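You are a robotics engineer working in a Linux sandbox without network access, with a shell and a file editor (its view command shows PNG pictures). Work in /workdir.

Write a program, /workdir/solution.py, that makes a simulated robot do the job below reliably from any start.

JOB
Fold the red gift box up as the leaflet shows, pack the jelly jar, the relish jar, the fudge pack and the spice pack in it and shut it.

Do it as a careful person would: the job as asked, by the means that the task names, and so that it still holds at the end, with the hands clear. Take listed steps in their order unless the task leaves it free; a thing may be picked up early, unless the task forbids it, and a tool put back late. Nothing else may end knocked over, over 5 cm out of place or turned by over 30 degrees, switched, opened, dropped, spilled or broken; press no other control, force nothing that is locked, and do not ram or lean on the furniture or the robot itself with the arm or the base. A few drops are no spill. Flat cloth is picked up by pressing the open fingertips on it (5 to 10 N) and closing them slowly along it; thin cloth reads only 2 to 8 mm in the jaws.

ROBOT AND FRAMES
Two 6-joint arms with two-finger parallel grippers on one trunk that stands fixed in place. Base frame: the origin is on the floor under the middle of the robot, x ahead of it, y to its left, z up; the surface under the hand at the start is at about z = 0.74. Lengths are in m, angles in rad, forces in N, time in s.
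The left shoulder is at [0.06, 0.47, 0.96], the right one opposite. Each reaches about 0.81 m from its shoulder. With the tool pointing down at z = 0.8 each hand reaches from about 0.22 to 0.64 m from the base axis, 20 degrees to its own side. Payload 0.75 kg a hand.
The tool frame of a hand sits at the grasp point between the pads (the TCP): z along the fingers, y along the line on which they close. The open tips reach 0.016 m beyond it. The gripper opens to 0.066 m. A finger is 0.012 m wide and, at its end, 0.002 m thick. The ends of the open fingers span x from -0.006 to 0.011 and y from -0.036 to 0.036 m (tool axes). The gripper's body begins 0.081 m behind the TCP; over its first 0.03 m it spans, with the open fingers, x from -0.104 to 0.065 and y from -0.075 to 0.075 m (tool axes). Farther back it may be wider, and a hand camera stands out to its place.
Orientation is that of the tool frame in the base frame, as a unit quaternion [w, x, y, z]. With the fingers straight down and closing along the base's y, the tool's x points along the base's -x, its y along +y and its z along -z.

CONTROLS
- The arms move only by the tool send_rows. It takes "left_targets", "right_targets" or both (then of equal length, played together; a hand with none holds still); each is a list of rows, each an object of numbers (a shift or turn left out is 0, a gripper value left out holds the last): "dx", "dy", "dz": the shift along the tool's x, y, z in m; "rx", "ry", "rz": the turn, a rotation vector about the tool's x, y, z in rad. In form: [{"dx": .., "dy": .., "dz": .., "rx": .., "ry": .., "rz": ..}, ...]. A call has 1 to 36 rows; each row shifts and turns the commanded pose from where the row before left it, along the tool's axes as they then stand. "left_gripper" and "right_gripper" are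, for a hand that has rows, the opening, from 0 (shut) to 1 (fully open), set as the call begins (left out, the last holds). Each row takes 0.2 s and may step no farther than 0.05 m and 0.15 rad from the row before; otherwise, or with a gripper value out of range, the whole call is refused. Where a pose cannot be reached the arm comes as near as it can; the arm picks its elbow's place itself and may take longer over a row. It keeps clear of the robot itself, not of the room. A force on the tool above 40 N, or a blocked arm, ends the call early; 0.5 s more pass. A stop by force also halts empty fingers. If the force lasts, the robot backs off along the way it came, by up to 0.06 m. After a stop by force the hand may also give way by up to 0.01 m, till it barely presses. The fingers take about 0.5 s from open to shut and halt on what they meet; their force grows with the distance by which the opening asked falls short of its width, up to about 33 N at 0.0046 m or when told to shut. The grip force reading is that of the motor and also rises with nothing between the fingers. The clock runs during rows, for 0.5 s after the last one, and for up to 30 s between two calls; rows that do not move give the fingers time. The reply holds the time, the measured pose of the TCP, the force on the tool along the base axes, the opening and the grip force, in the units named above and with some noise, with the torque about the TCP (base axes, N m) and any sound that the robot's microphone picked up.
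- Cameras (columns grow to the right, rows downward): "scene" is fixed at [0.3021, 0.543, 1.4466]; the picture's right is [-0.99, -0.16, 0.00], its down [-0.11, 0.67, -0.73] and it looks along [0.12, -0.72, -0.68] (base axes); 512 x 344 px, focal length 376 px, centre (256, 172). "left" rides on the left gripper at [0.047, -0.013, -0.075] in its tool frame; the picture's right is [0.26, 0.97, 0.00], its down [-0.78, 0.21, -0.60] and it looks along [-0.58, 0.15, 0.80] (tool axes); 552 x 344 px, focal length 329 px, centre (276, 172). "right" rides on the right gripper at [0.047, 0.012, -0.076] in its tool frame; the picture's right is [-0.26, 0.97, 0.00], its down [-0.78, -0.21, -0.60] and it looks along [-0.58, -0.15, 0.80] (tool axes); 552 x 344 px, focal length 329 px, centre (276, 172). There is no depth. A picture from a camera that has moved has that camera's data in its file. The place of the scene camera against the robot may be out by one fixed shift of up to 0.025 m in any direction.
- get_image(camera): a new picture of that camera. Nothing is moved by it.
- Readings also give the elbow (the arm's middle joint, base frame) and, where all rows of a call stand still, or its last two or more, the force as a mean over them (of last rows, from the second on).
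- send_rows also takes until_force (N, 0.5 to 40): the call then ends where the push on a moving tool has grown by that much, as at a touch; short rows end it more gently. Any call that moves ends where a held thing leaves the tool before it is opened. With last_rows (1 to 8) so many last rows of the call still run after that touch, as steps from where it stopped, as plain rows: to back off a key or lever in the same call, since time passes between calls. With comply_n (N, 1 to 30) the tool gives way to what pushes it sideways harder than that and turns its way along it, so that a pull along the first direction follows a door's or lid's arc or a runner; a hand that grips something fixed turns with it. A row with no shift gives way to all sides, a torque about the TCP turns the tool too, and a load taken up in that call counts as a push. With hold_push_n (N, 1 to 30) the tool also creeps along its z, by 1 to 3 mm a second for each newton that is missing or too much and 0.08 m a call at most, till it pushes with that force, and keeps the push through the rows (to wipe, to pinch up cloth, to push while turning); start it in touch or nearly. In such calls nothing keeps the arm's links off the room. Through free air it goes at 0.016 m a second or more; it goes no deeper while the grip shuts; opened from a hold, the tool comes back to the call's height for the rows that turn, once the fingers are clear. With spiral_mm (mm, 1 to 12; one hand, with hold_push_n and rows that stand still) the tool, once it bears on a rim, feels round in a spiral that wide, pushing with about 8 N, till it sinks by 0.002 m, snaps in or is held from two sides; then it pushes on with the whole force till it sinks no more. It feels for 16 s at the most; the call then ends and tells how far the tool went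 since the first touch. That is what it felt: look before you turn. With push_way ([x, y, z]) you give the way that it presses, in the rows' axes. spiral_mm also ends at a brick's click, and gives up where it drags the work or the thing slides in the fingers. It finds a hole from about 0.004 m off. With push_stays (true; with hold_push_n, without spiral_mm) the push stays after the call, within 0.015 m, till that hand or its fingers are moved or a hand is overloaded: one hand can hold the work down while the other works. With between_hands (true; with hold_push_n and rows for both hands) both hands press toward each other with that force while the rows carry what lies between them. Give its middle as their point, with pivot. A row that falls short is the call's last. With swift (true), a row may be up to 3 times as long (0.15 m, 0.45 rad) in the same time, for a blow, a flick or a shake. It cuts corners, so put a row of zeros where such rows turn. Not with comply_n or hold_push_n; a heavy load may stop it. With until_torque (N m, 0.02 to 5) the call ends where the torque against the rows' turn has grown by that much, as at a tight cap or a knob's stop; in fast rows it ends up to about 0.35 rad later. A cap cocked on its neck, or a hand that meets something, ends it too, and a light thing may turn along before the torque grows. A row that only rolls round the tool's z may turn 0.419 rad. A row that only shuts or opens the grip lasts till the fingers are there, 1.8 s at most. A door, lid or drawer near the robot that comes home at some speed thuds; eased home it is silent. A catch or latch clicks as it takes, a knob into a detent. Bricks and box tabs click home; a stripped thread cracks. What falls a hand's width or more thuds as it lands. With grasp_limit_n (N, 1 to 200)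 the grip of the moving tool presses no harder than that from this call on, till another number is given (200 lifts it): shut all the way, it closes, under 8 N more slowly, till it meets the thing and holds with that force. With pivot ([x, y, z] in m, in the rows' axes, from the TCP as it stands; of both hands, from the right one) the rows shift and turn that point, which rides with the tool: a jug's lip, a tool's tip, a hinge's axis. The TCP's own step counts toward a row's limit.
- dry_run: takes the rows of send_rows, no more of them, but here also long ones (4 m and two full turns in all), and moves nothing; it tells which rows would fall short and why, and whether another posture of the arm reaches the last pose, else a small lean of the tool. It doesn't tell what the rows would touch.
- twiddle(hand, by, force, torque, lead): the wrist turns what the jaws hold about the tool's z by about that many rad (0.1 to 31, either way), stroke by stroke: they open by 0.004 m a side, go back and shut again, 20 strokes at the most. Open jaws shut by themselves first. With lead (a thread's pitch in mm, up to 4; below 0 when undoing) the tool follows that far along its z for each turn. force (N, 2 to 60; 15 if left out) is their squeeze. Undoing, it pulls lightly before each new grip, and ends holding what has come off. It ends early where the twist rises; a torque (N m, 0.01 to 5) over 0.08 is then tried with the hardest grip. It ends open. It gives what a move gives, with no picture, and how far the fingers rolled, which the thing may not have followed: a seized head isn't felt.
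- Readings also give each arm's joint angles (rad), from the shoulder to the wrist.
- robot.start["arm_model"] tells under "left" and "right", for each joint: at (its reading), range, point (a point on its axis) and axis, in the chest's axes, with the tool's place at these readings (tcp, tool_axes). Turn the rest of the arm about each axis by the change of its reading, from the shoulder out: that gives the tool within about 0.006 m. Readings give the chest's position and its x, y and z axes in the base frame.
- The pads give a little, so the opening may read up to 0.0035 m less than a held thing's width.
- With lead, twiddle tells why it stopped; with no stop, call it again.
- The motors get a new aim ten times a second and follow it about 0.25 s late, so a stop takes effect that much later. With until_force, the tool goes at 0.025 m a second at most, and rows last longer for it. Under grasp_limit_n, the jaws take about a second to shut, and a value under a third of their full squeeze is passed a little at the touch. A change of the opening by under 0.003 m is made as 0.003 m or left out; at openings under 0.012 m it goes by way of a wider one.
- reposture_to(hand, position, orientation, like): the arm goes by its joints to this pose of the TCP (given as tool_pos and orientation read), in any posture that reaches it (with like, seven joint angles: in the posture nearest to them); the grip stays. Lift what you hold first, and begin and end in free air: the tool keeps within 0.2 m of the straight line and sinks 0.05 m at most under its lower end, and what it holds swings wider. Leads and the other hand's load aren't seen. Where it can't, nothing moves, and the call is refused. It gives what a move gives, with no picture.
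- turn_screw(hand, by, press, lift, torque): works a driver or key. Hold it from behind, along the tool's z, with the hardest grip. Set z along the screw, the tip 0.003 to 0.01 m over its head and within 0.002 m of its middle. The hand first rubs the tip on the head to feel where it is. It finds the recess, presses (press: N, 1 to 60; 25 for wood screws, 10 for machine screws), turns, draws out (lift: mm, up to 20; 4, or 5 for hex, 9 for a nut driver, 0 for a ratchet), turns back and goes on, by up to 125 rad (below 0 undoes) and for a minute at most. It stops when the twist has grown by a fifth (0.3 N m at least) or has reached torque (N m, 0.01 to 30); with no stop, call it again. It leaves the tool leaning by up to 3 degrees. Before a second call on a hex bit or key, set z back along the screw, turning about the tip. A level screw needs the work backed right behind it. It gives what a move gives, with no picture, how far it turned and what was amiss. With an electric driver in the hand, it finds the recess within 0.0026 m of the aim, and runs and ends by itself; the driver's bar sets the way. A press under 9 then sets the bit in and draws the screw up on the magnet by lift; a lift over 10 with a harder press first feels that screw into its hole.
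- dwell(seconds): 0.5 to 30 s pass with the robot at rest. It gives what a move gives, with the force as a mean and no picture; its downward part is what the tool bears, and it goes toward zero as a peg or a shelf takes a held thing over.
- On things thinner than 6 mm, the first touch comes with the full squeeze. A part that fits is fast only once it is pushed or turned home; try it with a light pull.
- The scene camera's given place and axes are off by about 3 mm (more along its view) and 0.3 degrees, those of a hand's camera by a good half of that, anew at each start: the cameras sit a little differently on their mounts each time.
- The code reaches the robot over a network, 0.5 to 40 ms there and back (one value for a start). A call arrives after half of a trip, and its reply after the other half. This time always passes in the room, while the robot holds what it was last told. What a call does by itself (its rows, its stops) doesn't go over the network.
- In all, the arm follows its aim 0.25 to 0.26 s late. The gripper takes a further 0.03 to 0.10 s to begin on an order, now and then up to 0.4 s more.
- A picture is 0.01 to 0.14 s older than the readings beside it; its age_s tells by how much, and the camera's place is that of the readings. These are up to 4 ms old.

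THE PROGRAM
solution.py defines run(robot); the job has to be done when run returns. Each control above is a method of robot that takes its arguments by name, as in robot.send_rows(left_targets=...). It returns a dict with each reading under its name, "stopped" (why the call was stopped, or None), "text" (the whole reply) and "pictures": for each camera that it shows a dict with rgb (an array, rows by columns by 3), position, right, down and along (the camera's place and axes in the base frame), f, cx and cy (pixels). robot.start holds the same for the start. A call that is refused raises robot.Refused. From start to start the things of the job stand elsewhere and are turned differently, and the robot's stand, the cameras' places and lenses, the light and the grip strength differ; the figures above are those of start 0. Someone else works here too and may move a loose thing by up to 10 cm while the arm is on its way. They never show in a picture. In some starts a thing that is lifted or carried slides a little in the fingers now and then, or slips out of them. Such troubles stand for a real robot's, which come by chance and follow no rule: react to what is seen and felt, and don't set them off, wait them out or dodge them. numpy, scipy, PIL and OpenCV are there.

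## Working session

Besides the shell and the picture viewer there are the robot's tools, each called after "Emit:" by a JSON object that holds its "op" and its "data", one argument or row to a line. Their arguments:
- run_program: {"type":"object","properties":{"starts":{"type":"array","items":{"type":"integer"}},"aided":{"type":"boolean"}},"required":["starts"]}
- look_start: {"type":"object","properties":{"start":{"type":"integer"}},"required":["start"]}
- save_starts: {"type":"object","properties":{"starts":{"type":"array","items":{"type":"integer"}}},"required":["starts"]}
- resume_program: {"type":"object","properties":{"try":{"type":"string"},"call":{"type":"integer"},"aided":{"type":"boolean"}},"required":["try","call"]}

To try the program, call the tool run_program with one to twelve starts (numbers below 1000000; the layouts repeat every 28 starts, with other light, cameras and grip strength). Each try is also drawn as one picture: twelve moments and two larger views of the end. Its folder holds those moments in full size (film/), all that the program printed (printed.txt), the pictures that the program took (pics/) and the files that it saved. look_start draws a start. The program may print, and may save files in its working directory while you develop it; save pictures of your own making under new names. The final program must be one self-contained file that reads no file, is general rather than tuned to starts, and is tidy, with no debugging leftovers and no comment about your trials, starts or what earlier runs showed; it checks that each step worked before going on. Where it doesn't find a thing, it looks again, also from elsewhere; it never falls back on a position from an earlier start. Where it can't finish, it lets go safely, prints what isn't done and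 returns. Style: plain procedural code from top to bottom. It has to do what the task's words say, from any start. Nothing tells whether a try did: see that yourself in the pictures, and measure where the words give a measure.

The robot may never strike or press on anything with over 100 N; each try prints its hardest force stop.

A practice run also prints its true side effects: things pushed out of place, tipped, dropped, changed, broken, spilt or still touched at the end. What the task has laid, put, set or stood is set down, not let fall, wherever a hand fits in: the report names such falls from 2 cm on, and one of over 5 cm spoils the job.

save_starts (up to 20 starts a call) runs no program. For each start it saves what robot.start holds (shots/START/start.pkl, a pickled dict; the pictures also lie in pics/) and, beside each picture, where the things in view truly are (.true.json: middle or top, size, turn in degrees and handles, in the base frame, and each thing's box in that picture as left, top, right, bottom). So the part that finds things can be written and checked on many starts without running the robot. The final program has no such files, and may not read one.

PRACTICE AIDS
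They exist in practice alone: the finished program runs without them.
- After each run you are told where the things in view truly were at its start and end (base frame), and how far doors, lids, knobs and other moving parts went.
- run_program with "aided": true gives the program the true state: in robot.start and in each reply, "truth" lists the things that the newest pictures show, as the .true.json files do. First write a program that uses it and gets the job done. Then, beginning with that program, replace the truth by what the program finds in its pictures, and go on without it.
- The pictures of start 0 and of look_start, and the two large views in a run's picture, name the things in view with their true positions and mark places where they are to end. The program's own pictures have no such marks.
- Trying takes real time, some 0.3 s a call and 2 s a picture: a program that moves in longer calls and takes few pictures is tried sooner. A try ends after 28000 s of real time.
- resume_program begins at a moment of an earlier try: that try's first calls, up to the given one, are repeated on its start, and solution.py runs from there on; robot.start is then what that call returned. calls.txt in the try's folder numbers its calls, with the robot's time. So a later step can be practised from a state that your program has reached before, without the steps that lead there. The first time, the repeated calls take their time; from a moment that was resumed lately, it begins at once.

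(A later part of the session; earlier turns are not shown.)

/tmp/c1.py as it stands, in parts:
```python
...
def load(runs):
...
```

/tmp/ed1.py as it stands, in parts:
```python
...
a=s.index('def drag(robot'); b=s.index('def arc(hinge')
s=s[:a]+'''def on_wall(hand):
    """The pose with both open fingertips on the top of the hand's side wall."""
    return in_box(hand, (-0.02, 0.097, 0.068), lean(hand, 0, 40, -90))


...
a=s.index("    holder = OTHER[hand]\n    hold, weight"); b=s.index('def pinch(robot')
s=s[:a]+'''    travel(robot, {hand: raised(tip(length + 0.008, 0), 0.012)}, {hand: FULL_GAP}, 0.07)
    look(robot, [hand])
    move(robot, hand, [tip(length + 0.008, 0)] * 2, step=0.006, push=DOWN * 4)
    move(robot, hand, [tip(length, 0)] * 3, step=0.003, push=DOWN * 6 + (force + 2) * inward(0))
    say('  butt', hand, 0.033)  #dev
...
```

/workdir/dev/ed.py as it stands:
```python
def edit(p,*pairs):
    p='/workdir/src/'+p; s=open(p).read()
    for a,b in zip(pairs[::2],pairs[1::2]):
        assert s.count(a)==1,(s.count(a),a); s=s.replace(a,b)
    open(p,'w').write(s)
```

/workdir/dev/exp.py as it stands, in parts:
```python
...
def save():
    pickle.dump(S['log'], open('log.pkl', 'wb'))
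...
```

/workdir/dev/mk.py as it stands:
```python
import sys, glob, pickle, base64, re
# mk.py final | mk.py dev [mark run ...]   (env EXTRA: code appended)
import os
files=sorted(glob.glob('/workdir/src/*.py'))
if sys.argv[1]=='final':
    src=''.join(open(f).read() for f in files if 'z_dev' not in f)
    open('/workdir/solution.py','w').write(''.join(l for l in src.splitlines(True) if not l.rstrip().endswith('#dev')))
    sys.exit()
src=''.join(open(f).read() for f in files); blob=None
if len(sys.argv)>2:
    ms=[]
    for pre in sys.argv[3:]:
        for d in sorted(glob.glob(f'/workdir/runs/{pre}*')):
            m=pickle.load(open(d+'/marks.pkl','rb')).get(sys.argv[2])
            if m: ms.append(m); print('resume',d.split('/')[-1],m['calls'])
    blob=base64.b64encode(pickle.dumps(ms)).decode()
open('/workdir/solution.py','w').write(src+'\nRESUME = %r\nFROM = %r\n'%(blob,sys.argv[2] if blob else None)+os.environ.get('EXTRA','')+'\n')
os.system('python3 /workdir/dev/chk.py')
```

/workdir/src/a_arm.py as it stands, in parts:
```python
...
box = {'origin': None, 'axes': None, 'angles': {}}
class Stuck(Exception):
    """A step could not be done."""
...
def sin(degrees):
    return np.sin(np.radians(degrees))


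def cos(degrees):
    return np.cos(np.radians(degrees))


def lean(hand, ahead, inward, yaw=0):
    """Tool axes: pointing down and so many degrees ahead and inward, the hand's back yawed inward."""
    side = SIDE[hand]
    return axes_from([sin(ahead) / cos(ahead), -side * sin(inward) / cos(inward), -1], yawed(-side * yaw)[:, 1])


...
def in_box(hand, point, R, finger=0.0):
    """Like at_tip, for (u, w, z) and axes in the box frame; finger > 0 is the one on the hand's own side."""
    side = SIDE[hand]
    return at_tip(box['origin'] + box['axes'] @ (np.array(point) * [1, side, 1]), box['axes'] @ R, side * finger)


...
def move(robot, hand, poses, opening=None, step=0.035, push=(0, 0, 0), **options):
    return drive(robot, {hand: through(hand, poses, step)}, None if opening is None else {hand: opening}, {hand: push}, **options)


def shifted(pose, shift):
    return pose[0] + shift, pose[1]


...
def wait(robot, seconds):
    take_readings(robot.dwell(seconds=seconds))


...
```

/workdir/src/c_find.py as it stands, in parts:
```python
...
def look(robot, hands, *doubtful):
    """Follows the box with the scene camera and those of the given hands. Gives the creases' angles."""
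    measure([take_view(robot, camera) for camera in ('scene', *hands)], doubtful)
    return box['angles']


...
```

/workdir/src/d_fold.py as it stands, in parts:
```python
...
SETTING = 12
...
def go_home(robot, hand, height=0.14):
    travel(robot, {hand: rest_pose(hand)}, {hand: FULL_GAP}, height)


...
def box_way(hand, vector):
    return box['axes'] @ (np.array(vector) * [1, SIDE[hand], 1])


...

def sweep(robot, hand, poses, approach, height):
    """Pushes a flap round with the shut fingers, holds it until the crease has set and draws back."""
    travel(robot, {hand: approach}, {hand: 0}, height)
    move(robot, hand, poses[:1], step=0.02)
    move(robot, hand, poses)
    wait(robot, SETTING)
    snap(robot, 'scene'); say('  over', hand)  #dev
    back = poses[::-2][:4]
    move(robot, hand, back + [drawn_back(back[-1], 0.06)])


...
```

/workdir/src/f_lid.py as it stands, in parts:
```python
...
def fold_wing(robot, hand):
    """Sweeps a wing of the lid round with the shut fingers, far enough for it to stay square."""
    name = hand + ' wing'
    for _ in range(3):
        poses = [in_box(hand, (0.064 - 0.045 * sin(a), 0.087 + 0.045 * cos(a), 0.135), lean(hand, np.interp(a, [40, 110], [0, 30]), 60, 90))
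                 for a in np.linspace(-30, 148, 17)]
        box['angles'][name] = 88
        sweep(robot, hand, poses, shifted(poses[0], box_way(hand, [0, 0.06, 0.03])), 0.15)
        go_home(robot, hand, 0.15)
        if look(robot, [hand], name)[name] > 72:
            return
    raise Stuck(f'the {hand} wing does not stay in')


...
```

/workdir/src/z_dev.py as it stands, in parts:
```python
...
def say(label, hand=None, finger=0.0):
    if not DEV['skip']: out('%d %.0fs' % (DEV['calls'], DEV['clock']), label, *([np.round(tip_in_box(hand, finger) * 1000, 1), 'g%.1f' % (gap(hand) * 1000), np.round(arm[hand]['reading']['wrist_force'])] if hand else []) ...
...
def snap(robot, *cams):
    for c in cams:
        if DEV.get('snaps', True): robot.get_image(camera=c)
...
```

View /workdir/v/a.png

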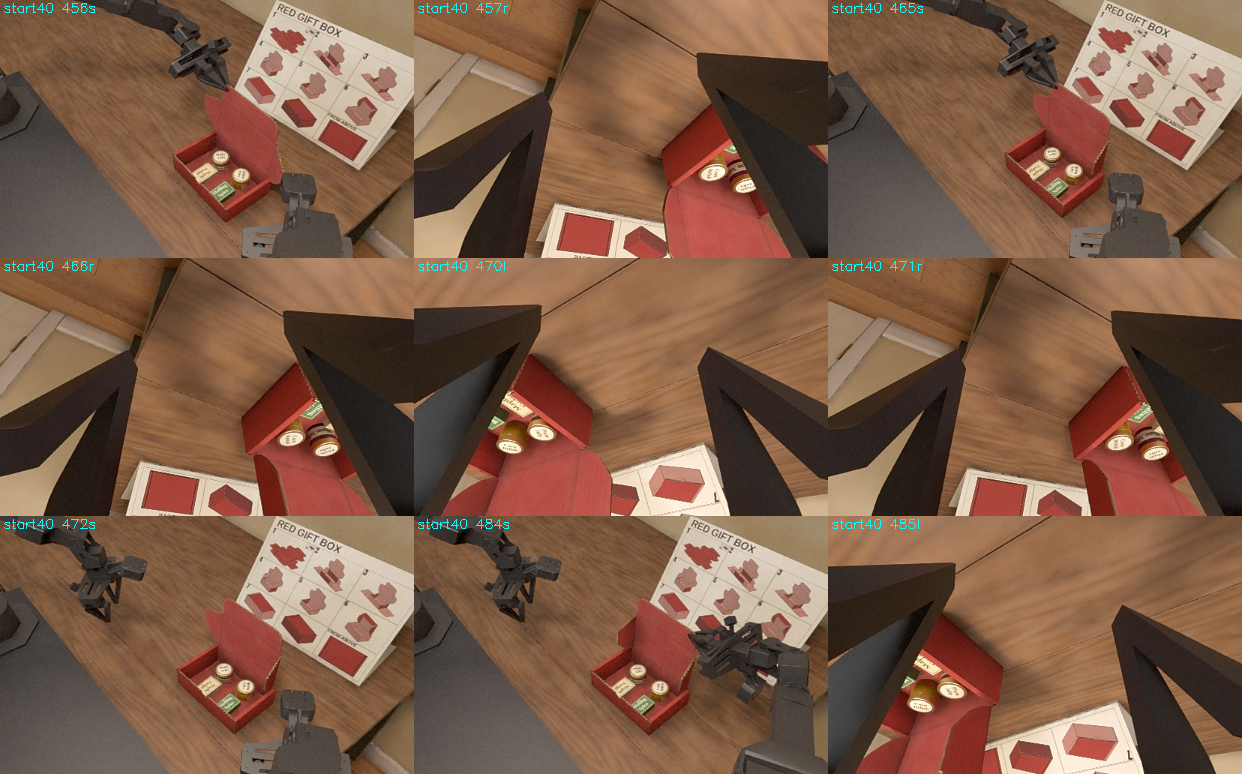

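```bash
cd /workdir; cat src/z_dev.py | cut -c1-260; cat runs/072_start40/printed.txt | tail -5; ls runs/072_start40/pics | grep -E "^(4[7-9]|50)" | tr '\n' ' '
```

```text
# ================= development wrapper
import pickle, base64, time, copy, traceback, collections
np.set_printoptions(precision=4, suppress=True, linewidth=200)
TRUTH, DEV = {}, dict(calls=0, clock=0, seen=[], log=[], moves=[], marks={}, text=[], skip=None, bias=(np.zeros(3), np.eye(3)), fix=False)
SHORT = {'red gift box': 'floor', 'front wall': 'front', 'back wall': 'back', 'tuck flap': 'tuck'}
def short(n):
    n = n.replace('red gift box ', ''); n = SHORT.get(n, n)
    return n.replace('outer wall', 'outer').replace('inner wall', 'inner').replace('wall top', 'top').replace('lid wing', 'wing')
def abbr(n): return ''.join(w[0] for w in n.split()) if ' ' in n else n
def out(*a): DEV['text'].append(' '.join(map(str, a)))
def note(r):
    t = r.get('truth') or []
    if isinstance(t, dict): t = t['things']
    for x in t: TRUTH[short(x['name'])] = x
    DEV['seen'] = [short(x['name']) for x in t]
    DEV['clock'] = r.get('clock', DEV['clock'])
def mind(): return copy.deepcopy(dict(arm=arm, box=box, items=items, table=table, wood=wood, scene_error=scene_error, truth=TRUTH, bias=DEV['bias'], calls=DEV['calls']))
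def recall(m):
    for k in ('arm', 'box', 'items', 'table', 'wood'): globals()[k].clear(); globals()[k].update(copy.deepcopy(m[k]))
    scene_error[:] = m['scene_error']; DEV.update(calls=m['calls'], bias=m['bias']); TRUTH.update(m['truth'])
class Spy:
    def __init__(self, robot):
        self.robot = robot; self.start = robot.start; self.Refused = robot.Refused; note(robot.start)
    def __getattr__(self, name):
        def call(**k):
            r = getattr(self.robot, name)(**k); DEV['calls'] += 1; note(r)
            if name == 'get_image':
                DEV['log'].append(dict(mind(), n=DEV['calls'], cam=k['camera'], pic=dict(r['pictures'][k['camera']], rgb=cv2.imencode('.png', r['pictures'][k['camera']]['rgb'])[1]), seen=list(DEV['seen']), by=[f.name for f in traceback.extract_stack()[-7:-1]])
            else:
                DEV['moves'].append(dict(n=DEV['calls'], r={a: b for a, b in r.items() if a not in ('pictures', 'truth', 'text')}, cmd={h: copy.deepcopy(arm[h]['command']) for h in HANDS}, goal={h: copy.deepcopy(arm[h]['goal']) for h in HANDS}, way={h: arm[h][
                extra = [l for l in r['text'].split('\n') if not l.startswith(('left_', 'right_', 'chest', 'clock', 'left joints', 'right joints', 'stops so far'))]
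                if extra and name != 'dwell': out('   ! call', DEV['calls'], [f.name for f in traceback.extract_stack()[-5:-2]], str(extra)[:200])
            return r
        return call
def tip_in_box(hand, finger=0.0):
    p, R = true_pose(hand)
    side = SIDE[hand]
    return box['axes'].T @ (p + R @ (TIP + [0, side * finger, 0]) - box['origin']) * [1, side, 1]
def state():
    b = TRUTH.get('floor')
    if not b: return '~ ' + ' '.join('%s=%.0f' % (abbr(n), a) for n, a in box['angles'].items() if abs(a) > 2)
    s = ' '.join('%s=%.0f%s' % (abbr(n), TRUTH[n]['now'], '' if n in DEV['seen'] else '?') for n in PANELS if n in TRUTH and abs(TRUTH[n].get('now', 0)) > 1.5 and not (abs(TRUTH[n]['now'] - 90) < 2.6 and n.split()[-1] in ('ear', 'outer', 'front', 'back')) and 
    return s + ' | %.0f %.0f %.0f y%.0f t%s%s' % (*np.array(b['centre']) * 1000, b['yaw'] + 90, b['tilt'], '' if 'floor' in DEV['seen'] else '?')
def say(label, hand=None, finger=0.0):
    if not DEV['skip']: out('%d %.0fs' % (DEV['calls'], DEV['clock']), label, *([np.round(tip_in_box(hand, finger) * 1000, 1), 'g%.1f' % (gap(hand) * 1000), np.round(arm[hand]['reading']['wrist_force'])] if hand else []), state())
def truth_box():
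    b = TRUTH['floor']; yaw = (b['yaw'] + 180) % 180 - 90
    return np.array([*b['centre'][:2], TABLE]), yawed(yaw)
def box_error():
    o, B = truth_box(); d, t = DEV['bias']
    return np.r_[(box['origin'] - o - d)[:2] * 1000, np.degrees(turn_between(t @ B, box['axes'])[2])]
def cheat():
    o, B = truth_box(); d, turned = DEV['bias']
    box.update(origin=o + d, axes=turned @ B); box['angles'].update({n: TRUTH[n].get('now', 0) for n in CREASES if n in TRUTH})
def mark(name):
    if DEV['skip']:
        if name == DEV['skip']:
            DEV['skip'] = None; start = DEV['start']
            recall(min(pickle.loads(base64.b64decode(RESUME)), key=lambda m: sum(np.abs(np.array(m['arm'][h]['reading']['joint angles']) - start[h + '_joint angles']).sum() for h in HANDS if h + '_joint angles' in start)))
        return
    DEV['marks'][name] = mind(); say('== ' + name)
def moving(f): pass
def snap(robot, *cams):
    for c in cams:
        if DEV.get('snaps', True): robot.get_image(camera=c)
def skippable(name):
    f = globals()[name]
    globals()[name] = lambda *a, **k: collections.defaultdict(lambda: 90) if DEV['skip'] else f(*a, **k)
def watched(name):
    f = globals()[name]
    def g(robot, *a):
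        doubtful = [x for x in a if isinstance(x, str) and x in CREASES]
        try: return f(robot, *a)
        finally:
            if 'floor' in TRUTH:
                e = box_error(); d = {n: box['angles'].get(n, 0) - TRUTH[n].get('now', 0) for n in CREASES if n in TRUTH}
                bad = np.abs(e[:2]).max() > 4 or abs(e[2]) > 2.5 or any(abs(d.get(n, 0)) > 12 for n in doubtful)
                out('   %s %d %s share %.2f err' % ('BAD' if bad else 'see', DEV['calls'], name, DEV.get('share', 0)), np.round(e, 1), ' '.join('%s%s%+.0f' % ('*' * (n in doubtful), abbr(n), x) for n, x in d.items() if abs(x) > 6 or n in doubtful))
                if bad and DEV['fix']: cheat()
            else: out('   see %d %s share %.2f' % (DEV['calls'], name, DEV.get('share', 0)), np.round(box['origin'][:2] * 1000), '%.1f' % box_yaw(), ' '.join('%s=%.0f' % (abbr(n), box['angles'][n]) for n in doubtful))
    globals()[name] = g
def item_error(name, it):
    t = TRUTH[name]
    return np.round(np.r_[(it['place'] - DEV['bias'][0] - t['centre'])[:2] * 1000, 0 if 'jar' in name else (it['yaw'] - t['yaw'] + 90) % 180 - 90], 1)
_measure, _survey, _see_item, _run = measure, survey, see_item, run
def measure(*a):
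    DEV['share'] = _measure(*a); return DEV['share']
def survey(robot):
    t = time.process_time(); _survey(robot)
    if 'floor' in TRUTH:
        o, B = truth_box(); DEV['bias'] = box['origin'] - o, box['axes'] @ B.T
        out('bias', np.round(DEV['bias'][0] * 1000, 1), np.degrees(turn_between(B, box['axes'])[2]).round(2), 'cpu %.1f' % (time.process_time() - t), 'items', *[item_error(n, items[n]) for n in SIZES])
    out('table', np.round(table['left'], 3), np.round(table['right'], 3), 'leaflet', np.round(table['leaflet'][table['leaflet'][:, 0].argmin()], 3), 'scene', np.round(scene_error * 1000, 1))
    for h in HANDS: out('   ', np.round(arm[h]['offsets'][JOINTS] * 1000), np.round(arm[h]['mount'] * 1000, 1))
def see_item(robot, hand, name, *a):
    r = _see_item(robot, hand, name, *a)
    out('   item %d %s %.2f' % (DEV['calls'], name, DEV['score']), r and (item_error(name, r) if name in TRUTH else np.round(r['place'], 3)), *([np.round(np.array(TRUTH[name]['centre']) * 1000), TRUTH[name].get('tilt')] if name in TRUTH else []))
    return r
for _n in ('look', 'find_box'): watched(_n)
for _n in 'set_up survey clear_table find_box square_up fold_wall fold_ears let_go raise_side go_home look hold_back lean_back_wall lock_side seat_side roll_side pack hold_tuck fold_wing hold_wall crease_tuck'.split(): skippable(_n)
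def run(robot):
    robot = Spy(robot); DEV.update(skip=FROM, start=robot.start)
    try:
        _run(robot)
    except Exception:
        out(traceback.format_exc()); print(traceback.format_exc()[-400:])
    finally:
        say('END')
        pickle.dump(DEV['marks'], open('marks.pkl', 'wb')); pickle.dump(DEV['moves'], open('moves.pkl', 'wb')); pickle.dump(robot.start, open('start.pkl', 'wb'))
        pickle.dump(DEV['log'], open('log.pkl', 'wb')); open('dev.txt', 'w').write('\n'.join(DEV['text']) + '\n')
Stopped: a hand met something on its way. Not done: shut the lid.
The hands are not quite clear: a hand met something on its way.
471_right.json 471_right.png 475_left.json 475_left.png 476_right.json 476_right.png 477_scene.json 477_scene.png 486_scene.json 486_scene.png 489_scene.json 489_scene.png 490_right.json 490_right.png 495_scene.json 495_scene.png 498_scene.json 498_scene.png 499_right.json 499_right.png 503_left.json 503_left.png 504_right.json 504_right.png 505_scene.json 505_scene.png 
```

```bash
cd /workdir; python3 - <<'E'
import pickle,numpy as np,cv2
from PIL import Image
L=pickle.load(open('runs/072_start40/log.pkl','rb'))
for l in L:
    if 443<l['n']<473:
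        t=l['truth']; print(l['n'],l['cam'],t['floor']['centre'],t['floor']['yaw'],t['floor']['tilt'],'rw',t['right wing']['now'],'lid',t['lid']['now'],'tuck',t['tuck']['now'], 'est',np.round(l['box']['origin'],3))
M=pickle.load(open('runs/072_start40/moves.pkl','rb'))
for m in M:
    if 446<m['n']<465:
        r=m['r']; print(m['n'],r['clock'],[ (np.round(r[h+'_tool_pos'],3),r[h+'_wrist_force'],r[h+'_finger_gap'],r[h+'_grasp_force']) for h in ('left','right') if h+'_tool_pos' in r])
ims=[]
for run,ns in (('072_start40',(453,462)),):
  for l in L:
    if l['n'] in ns:
        im=cv2.imdecode(l['pic']['rgb'],1); im=np.uint8(255*(im/255)**.7)[40:300,170:430]; ims.append(cv2.resize(im,(600,600),interpolation=cv2.INTER_CUBIC))
Image.fromarray(np.hstack(ims)).save('v/a.png')
E
```

```text
444 scene [0.42, 0.001, 0.741] -89.0 0 rw 0.1 lid 0.8 tuck -0.0 est [0.421 0.004 0.74 ]
453 scene [0.415, 0.023, 0.742] -93.0 0 rw 53.2 lid -2.3 tuck 2.2 est [0.421 0.004 0.74 ]
456 scene [0.403, 0.001, 0.741] -91.0 0 rw 26.9 lid -2.2 tuck 2.9 est [0.421 0.004 0.74 ]
457 right [0.403, 0.001, 0.741] -91.0 0 rw 26.9 lid -2.2 tuck 2.9 est [0.421 0.004 0.74 ]
462 scene [0.419, 0.003, 0.741] -87.0 0 rw 126.5 lid -0.3 tuck 2.7 est [0.404 0.006 0.74 ]
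465 scene [0.419, 0.002, 0.741] -87.0 0 rw 74.9 lid -0.2 tuck 2.3 est [0.404 0.006 0.74 ]
466 right [0.419, 0.002, 0.741] -87.0 0 rw 74.9 lid -0.2 tuck 2.3 est [0.404 0.006 0.74 ]
470 left [0.419, 0.002, 0.741] -87.0 0 rw 74.9 lid -0.2 tuck 1.3 est [0.42  0.006 0.74 ]
471 right [0.419, 0.002, 0.741] -87.0 0 rw 74.9 lid -0.2 tuck 1.3 est [0.42  0.006 0.74 ]
472 scene [0.419, 0.002, 0.741] -87.0 0 rw 74.9 lid -0.2 tuck 1.3 est [0.42  0.006 0.74 ]
447 785.6 [(array([0.479, 0.085, 0.982]), [-9.3, 5.5, 1.4], 0.0499, 0.0), (array([ 0.301, -0.27 ,  0.924]), [4.4, 3.9, -2.4], 0.0658, 0.1)]
448 787.1 [(array([0.48 , 0.084, 0.981]), [-7.9, 4.4, 0.2], 0.002, 24.7), (array([ 0.3  , -0.27 ,  0.924]), [5.1, 4.6, -1.5], 0.0658, 0.1)]
449 790.5 [(array([0.48 , 0.084, 0.981]), [-6.0, 2.8, 1.0], 0.002, 24.2), (array([ 0.501, -0.184,  0.901]), [-11.1, -3.0, 3.6], 0.0, 19.1)]
450 791.9 [(array([0.48 , 0.084, 0.981]), [-6.2, 2.8, 1.1], 0.002, 24.5), (array([ 0.498, -0.124,  0.875]), [-9.7, -4.5, 4.1], 0.0, 19.1)]
451 795.9 [(array([0.494, 0.101, 0.981]), [-2.7, 9.4, 1.2], 0.0031, 23.8), (array([ 0.466, -0.07 ,  0.877]), [-8.2, -16.6, 6.7], 0.0, 19.0)]
452 808.4 [(array([0.495, 0.102, 0.981]), [-1.7, 8.6, 1.8], 0.0029, 24.1), (array([ 0.467, -0.069,  0.877]), [-3.6, -12.7, 4.6], 0.0, 18.7)]
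454 810.2 [(array([0.477, 0.081, 0.981]), [-3.0, 1.7, 1.4], 0.0022, 24.1), (array([ 0.422, -0.146,  0.907]), [9.6, 5.7, -6.3], 0.0, 19.2)]
455 813.6 [(array([0.477, 0.081, 0.981]), [-3.4, 2.4, 1.9], 0.0022, 23.8), (array([ 0.304, -0.27 ,  0.922]), [7.8, 6.3, -0.7], 0.0656, 0.0)]
458 817.3 [(array([0.478, 0.082, 0.981]), [-1.7, 1.2, 1.6], 0.0022, 23.7), (array([ 0.476, -0.189,  0.902]), [-5.5, -1.9, 2.4], 0.0, 18.6)]
459 818.7 [(array([0.478, 0.082, 0.981]), [-3.0, 0.1, 1.1], 0.0022, 23.7), (array([ 0.474, -0.126,  0.876]), [-8.8, -4.5, 4.4], 0.0, 18.4)]
460 822.6 [(array([0.484, 0.087, 0.981]), [0.4, 2.1, 2.5], 0.002, 23.3), (array([ 0.42 , -0.046,  0.878]), [-8.4, -7.2, 3.5], 0.0, 18.2)]
461 835.2 [(array([0.484, 0.087, 0.981]), [0.6, 1.2, 1.3], 0.002, 23.9), (array([ 0.421, -0.045,  0.878]), [-4.6, -3.7, 1.6], 0.0, 19.1)]
463 837.0 [(array([0.484, 0.087, 0.981]), [-0.8, 0.8, 2.6], 0.002, 24.2), (array([ 0.396, -0.145,  0.908]), [8.6, 4.8, -4.8], 0.0, 19.1)]
464 840.4 [(array([0.484, 0.087, 0.981]), [0.3, 1.1, 2.3], 0.002, 24.0), (array([ 0.304, -0.271,  0.922]), [7.9, 5.9, 0.9], 0.066, 0.1)]
```

View /workdir/v/a.png

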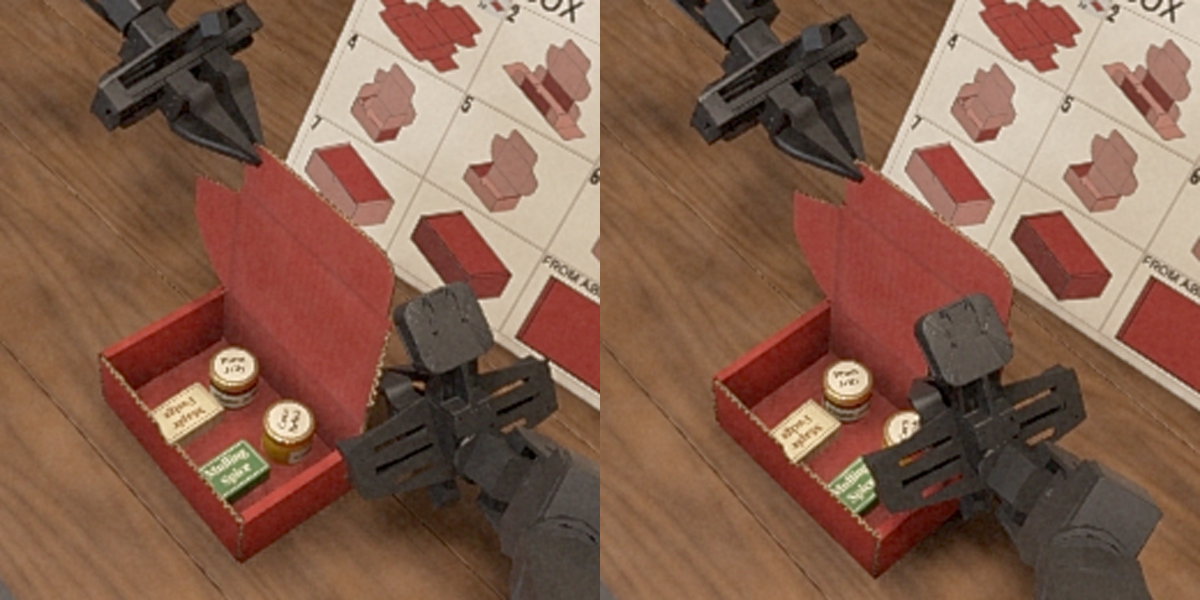

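```bash
cd /workdir; grep -n "wing" src/b_see.py | head -5; grep -n "def box_way" -A4 src/*.py; python3 - <<'E'
exec(open('/workdir/dev/ed.py').read())
edit('d_fold.py','''def sweep(robot, hand, poses, approach, height):''','''def sweep(robot, hand, poses, approach, height, push=(0, 0, 0)):''',
'''    move(robot, hand, poses)
    wait(robot, SETTING)
    snap(robot, 'scene'); say('  over', hand)  #dev''','''    move(robot, hand, poses, push=push)
    wait(robot, SETTING)
    snap(robot, 'scene'); say('  over', hand)  #dev''')
edit('f_lid.py','''    """Sweeps a wing of the lid round with the shut fingers, far enough for it to stay square."""
    name = hand + ' wing'
    for _ in range(3):
        poses = [in_box(hand, (0.064 - 0.045 * sin(a), 0.087 + 0.045 * cos(a), 0.135), lean(hand, np.interp(a, [40, 110], [0, 30]), 60, 90))
                 for a in np.linspace(-30, 148, 17)]
        box['angles'][name] = 88
        sweep(robot, hand, poses, shifted(poses[0], box_way(hand, [0, 0.06, 0.03])), 0.15)
        go_home(robot, hand, 0.15)
        if look(robot, [hand], name)[name] > 72:
            return
    raise Stuck(f'the {hand} wing does not stay in')
''','''    """Sweeps a wing of the lid round with the shut fingers, far enough for it to stay square; again if the box gave way."""
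    name, angles = hand + ' wing', np.linspace(-30, 148, 17)
    for _ in range(4):
        poses = [in_box(hand, (0.064 - 0.045 * sin(a), 0.087 + 0.045 * cos(a), 0.135), lean(hand, np.interp(a, [40, 110], [0, 30]), 60, 90)) for a in angles]
        pushes = [np.interp(a, [-10, 20, 100, 148], [0, 3, 3, 1]) * box_way(hand, [-cos(a), -sin(a), 0]) for a in angles]
        box['angles'][name], origin = 88, box['origin']
        sweep(robot, hand, poses, shifted(poses[0], box_way(hand, [0, 0.06, 0.03])), 0.15, pushes)
        go_home(robot, hand, 0.15)
        if look(robot, [hand], name)[name] > 72 and np.linalg.norm(box['origin'] - origin) < 0.009:
            return
    if box['angles'][name] <= 72:
        raise Stuck(f'the {hand} wing does not stay in')
''')
E
grep -n "box.update(origin\|box\['origin'\] *[+-]\?=" src/*.py; python3 dev/mk.py dev step3 072_start40
```

```text
25:    wing = [(132, 87), (135, 100), (143, 113), (155, 125), (185, 142), (227.5, 142), (246.5, 87)]
33:                (' wing', 'lid', 87, 1, wing)):
src/d_fold.py:59:def box_way(hand, vector):
src/d_fold.py-60-    return box['axes'] @ (np.array(vector) * [1, SIDE[hand], 1])
src/d_fold.py-61-
src/d_fold.py-62-
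src/d_fold.py-63-def box_yaw():
src/b_see.py:266:    box.update(origin=box['origin'] + [*step[:2], 0], axes=turn([0, 0, step[2]]) @ box['axes'])
src/c_find.py:207:        box.update(origin=np.array([0.3, 0, TABLE]), axes=np.eye(3), angles=dict.fromkeys(CREASES, 0))
src/d_fold.py:96:        box.update(origin=place, axes=np.eye(3))
src/z_dev.py:55:    box.update(origin=o + d, axes=turned @ B); box['angles'].update({n: TRUTH[n].get('now', 0) for n in CREASES if n in TRUTH})
dups []
unused []
resume 072_start40 444
```

```bash
cd /workdir; python3 dev/mk.py dev
```

```text
dups []
unused []
```

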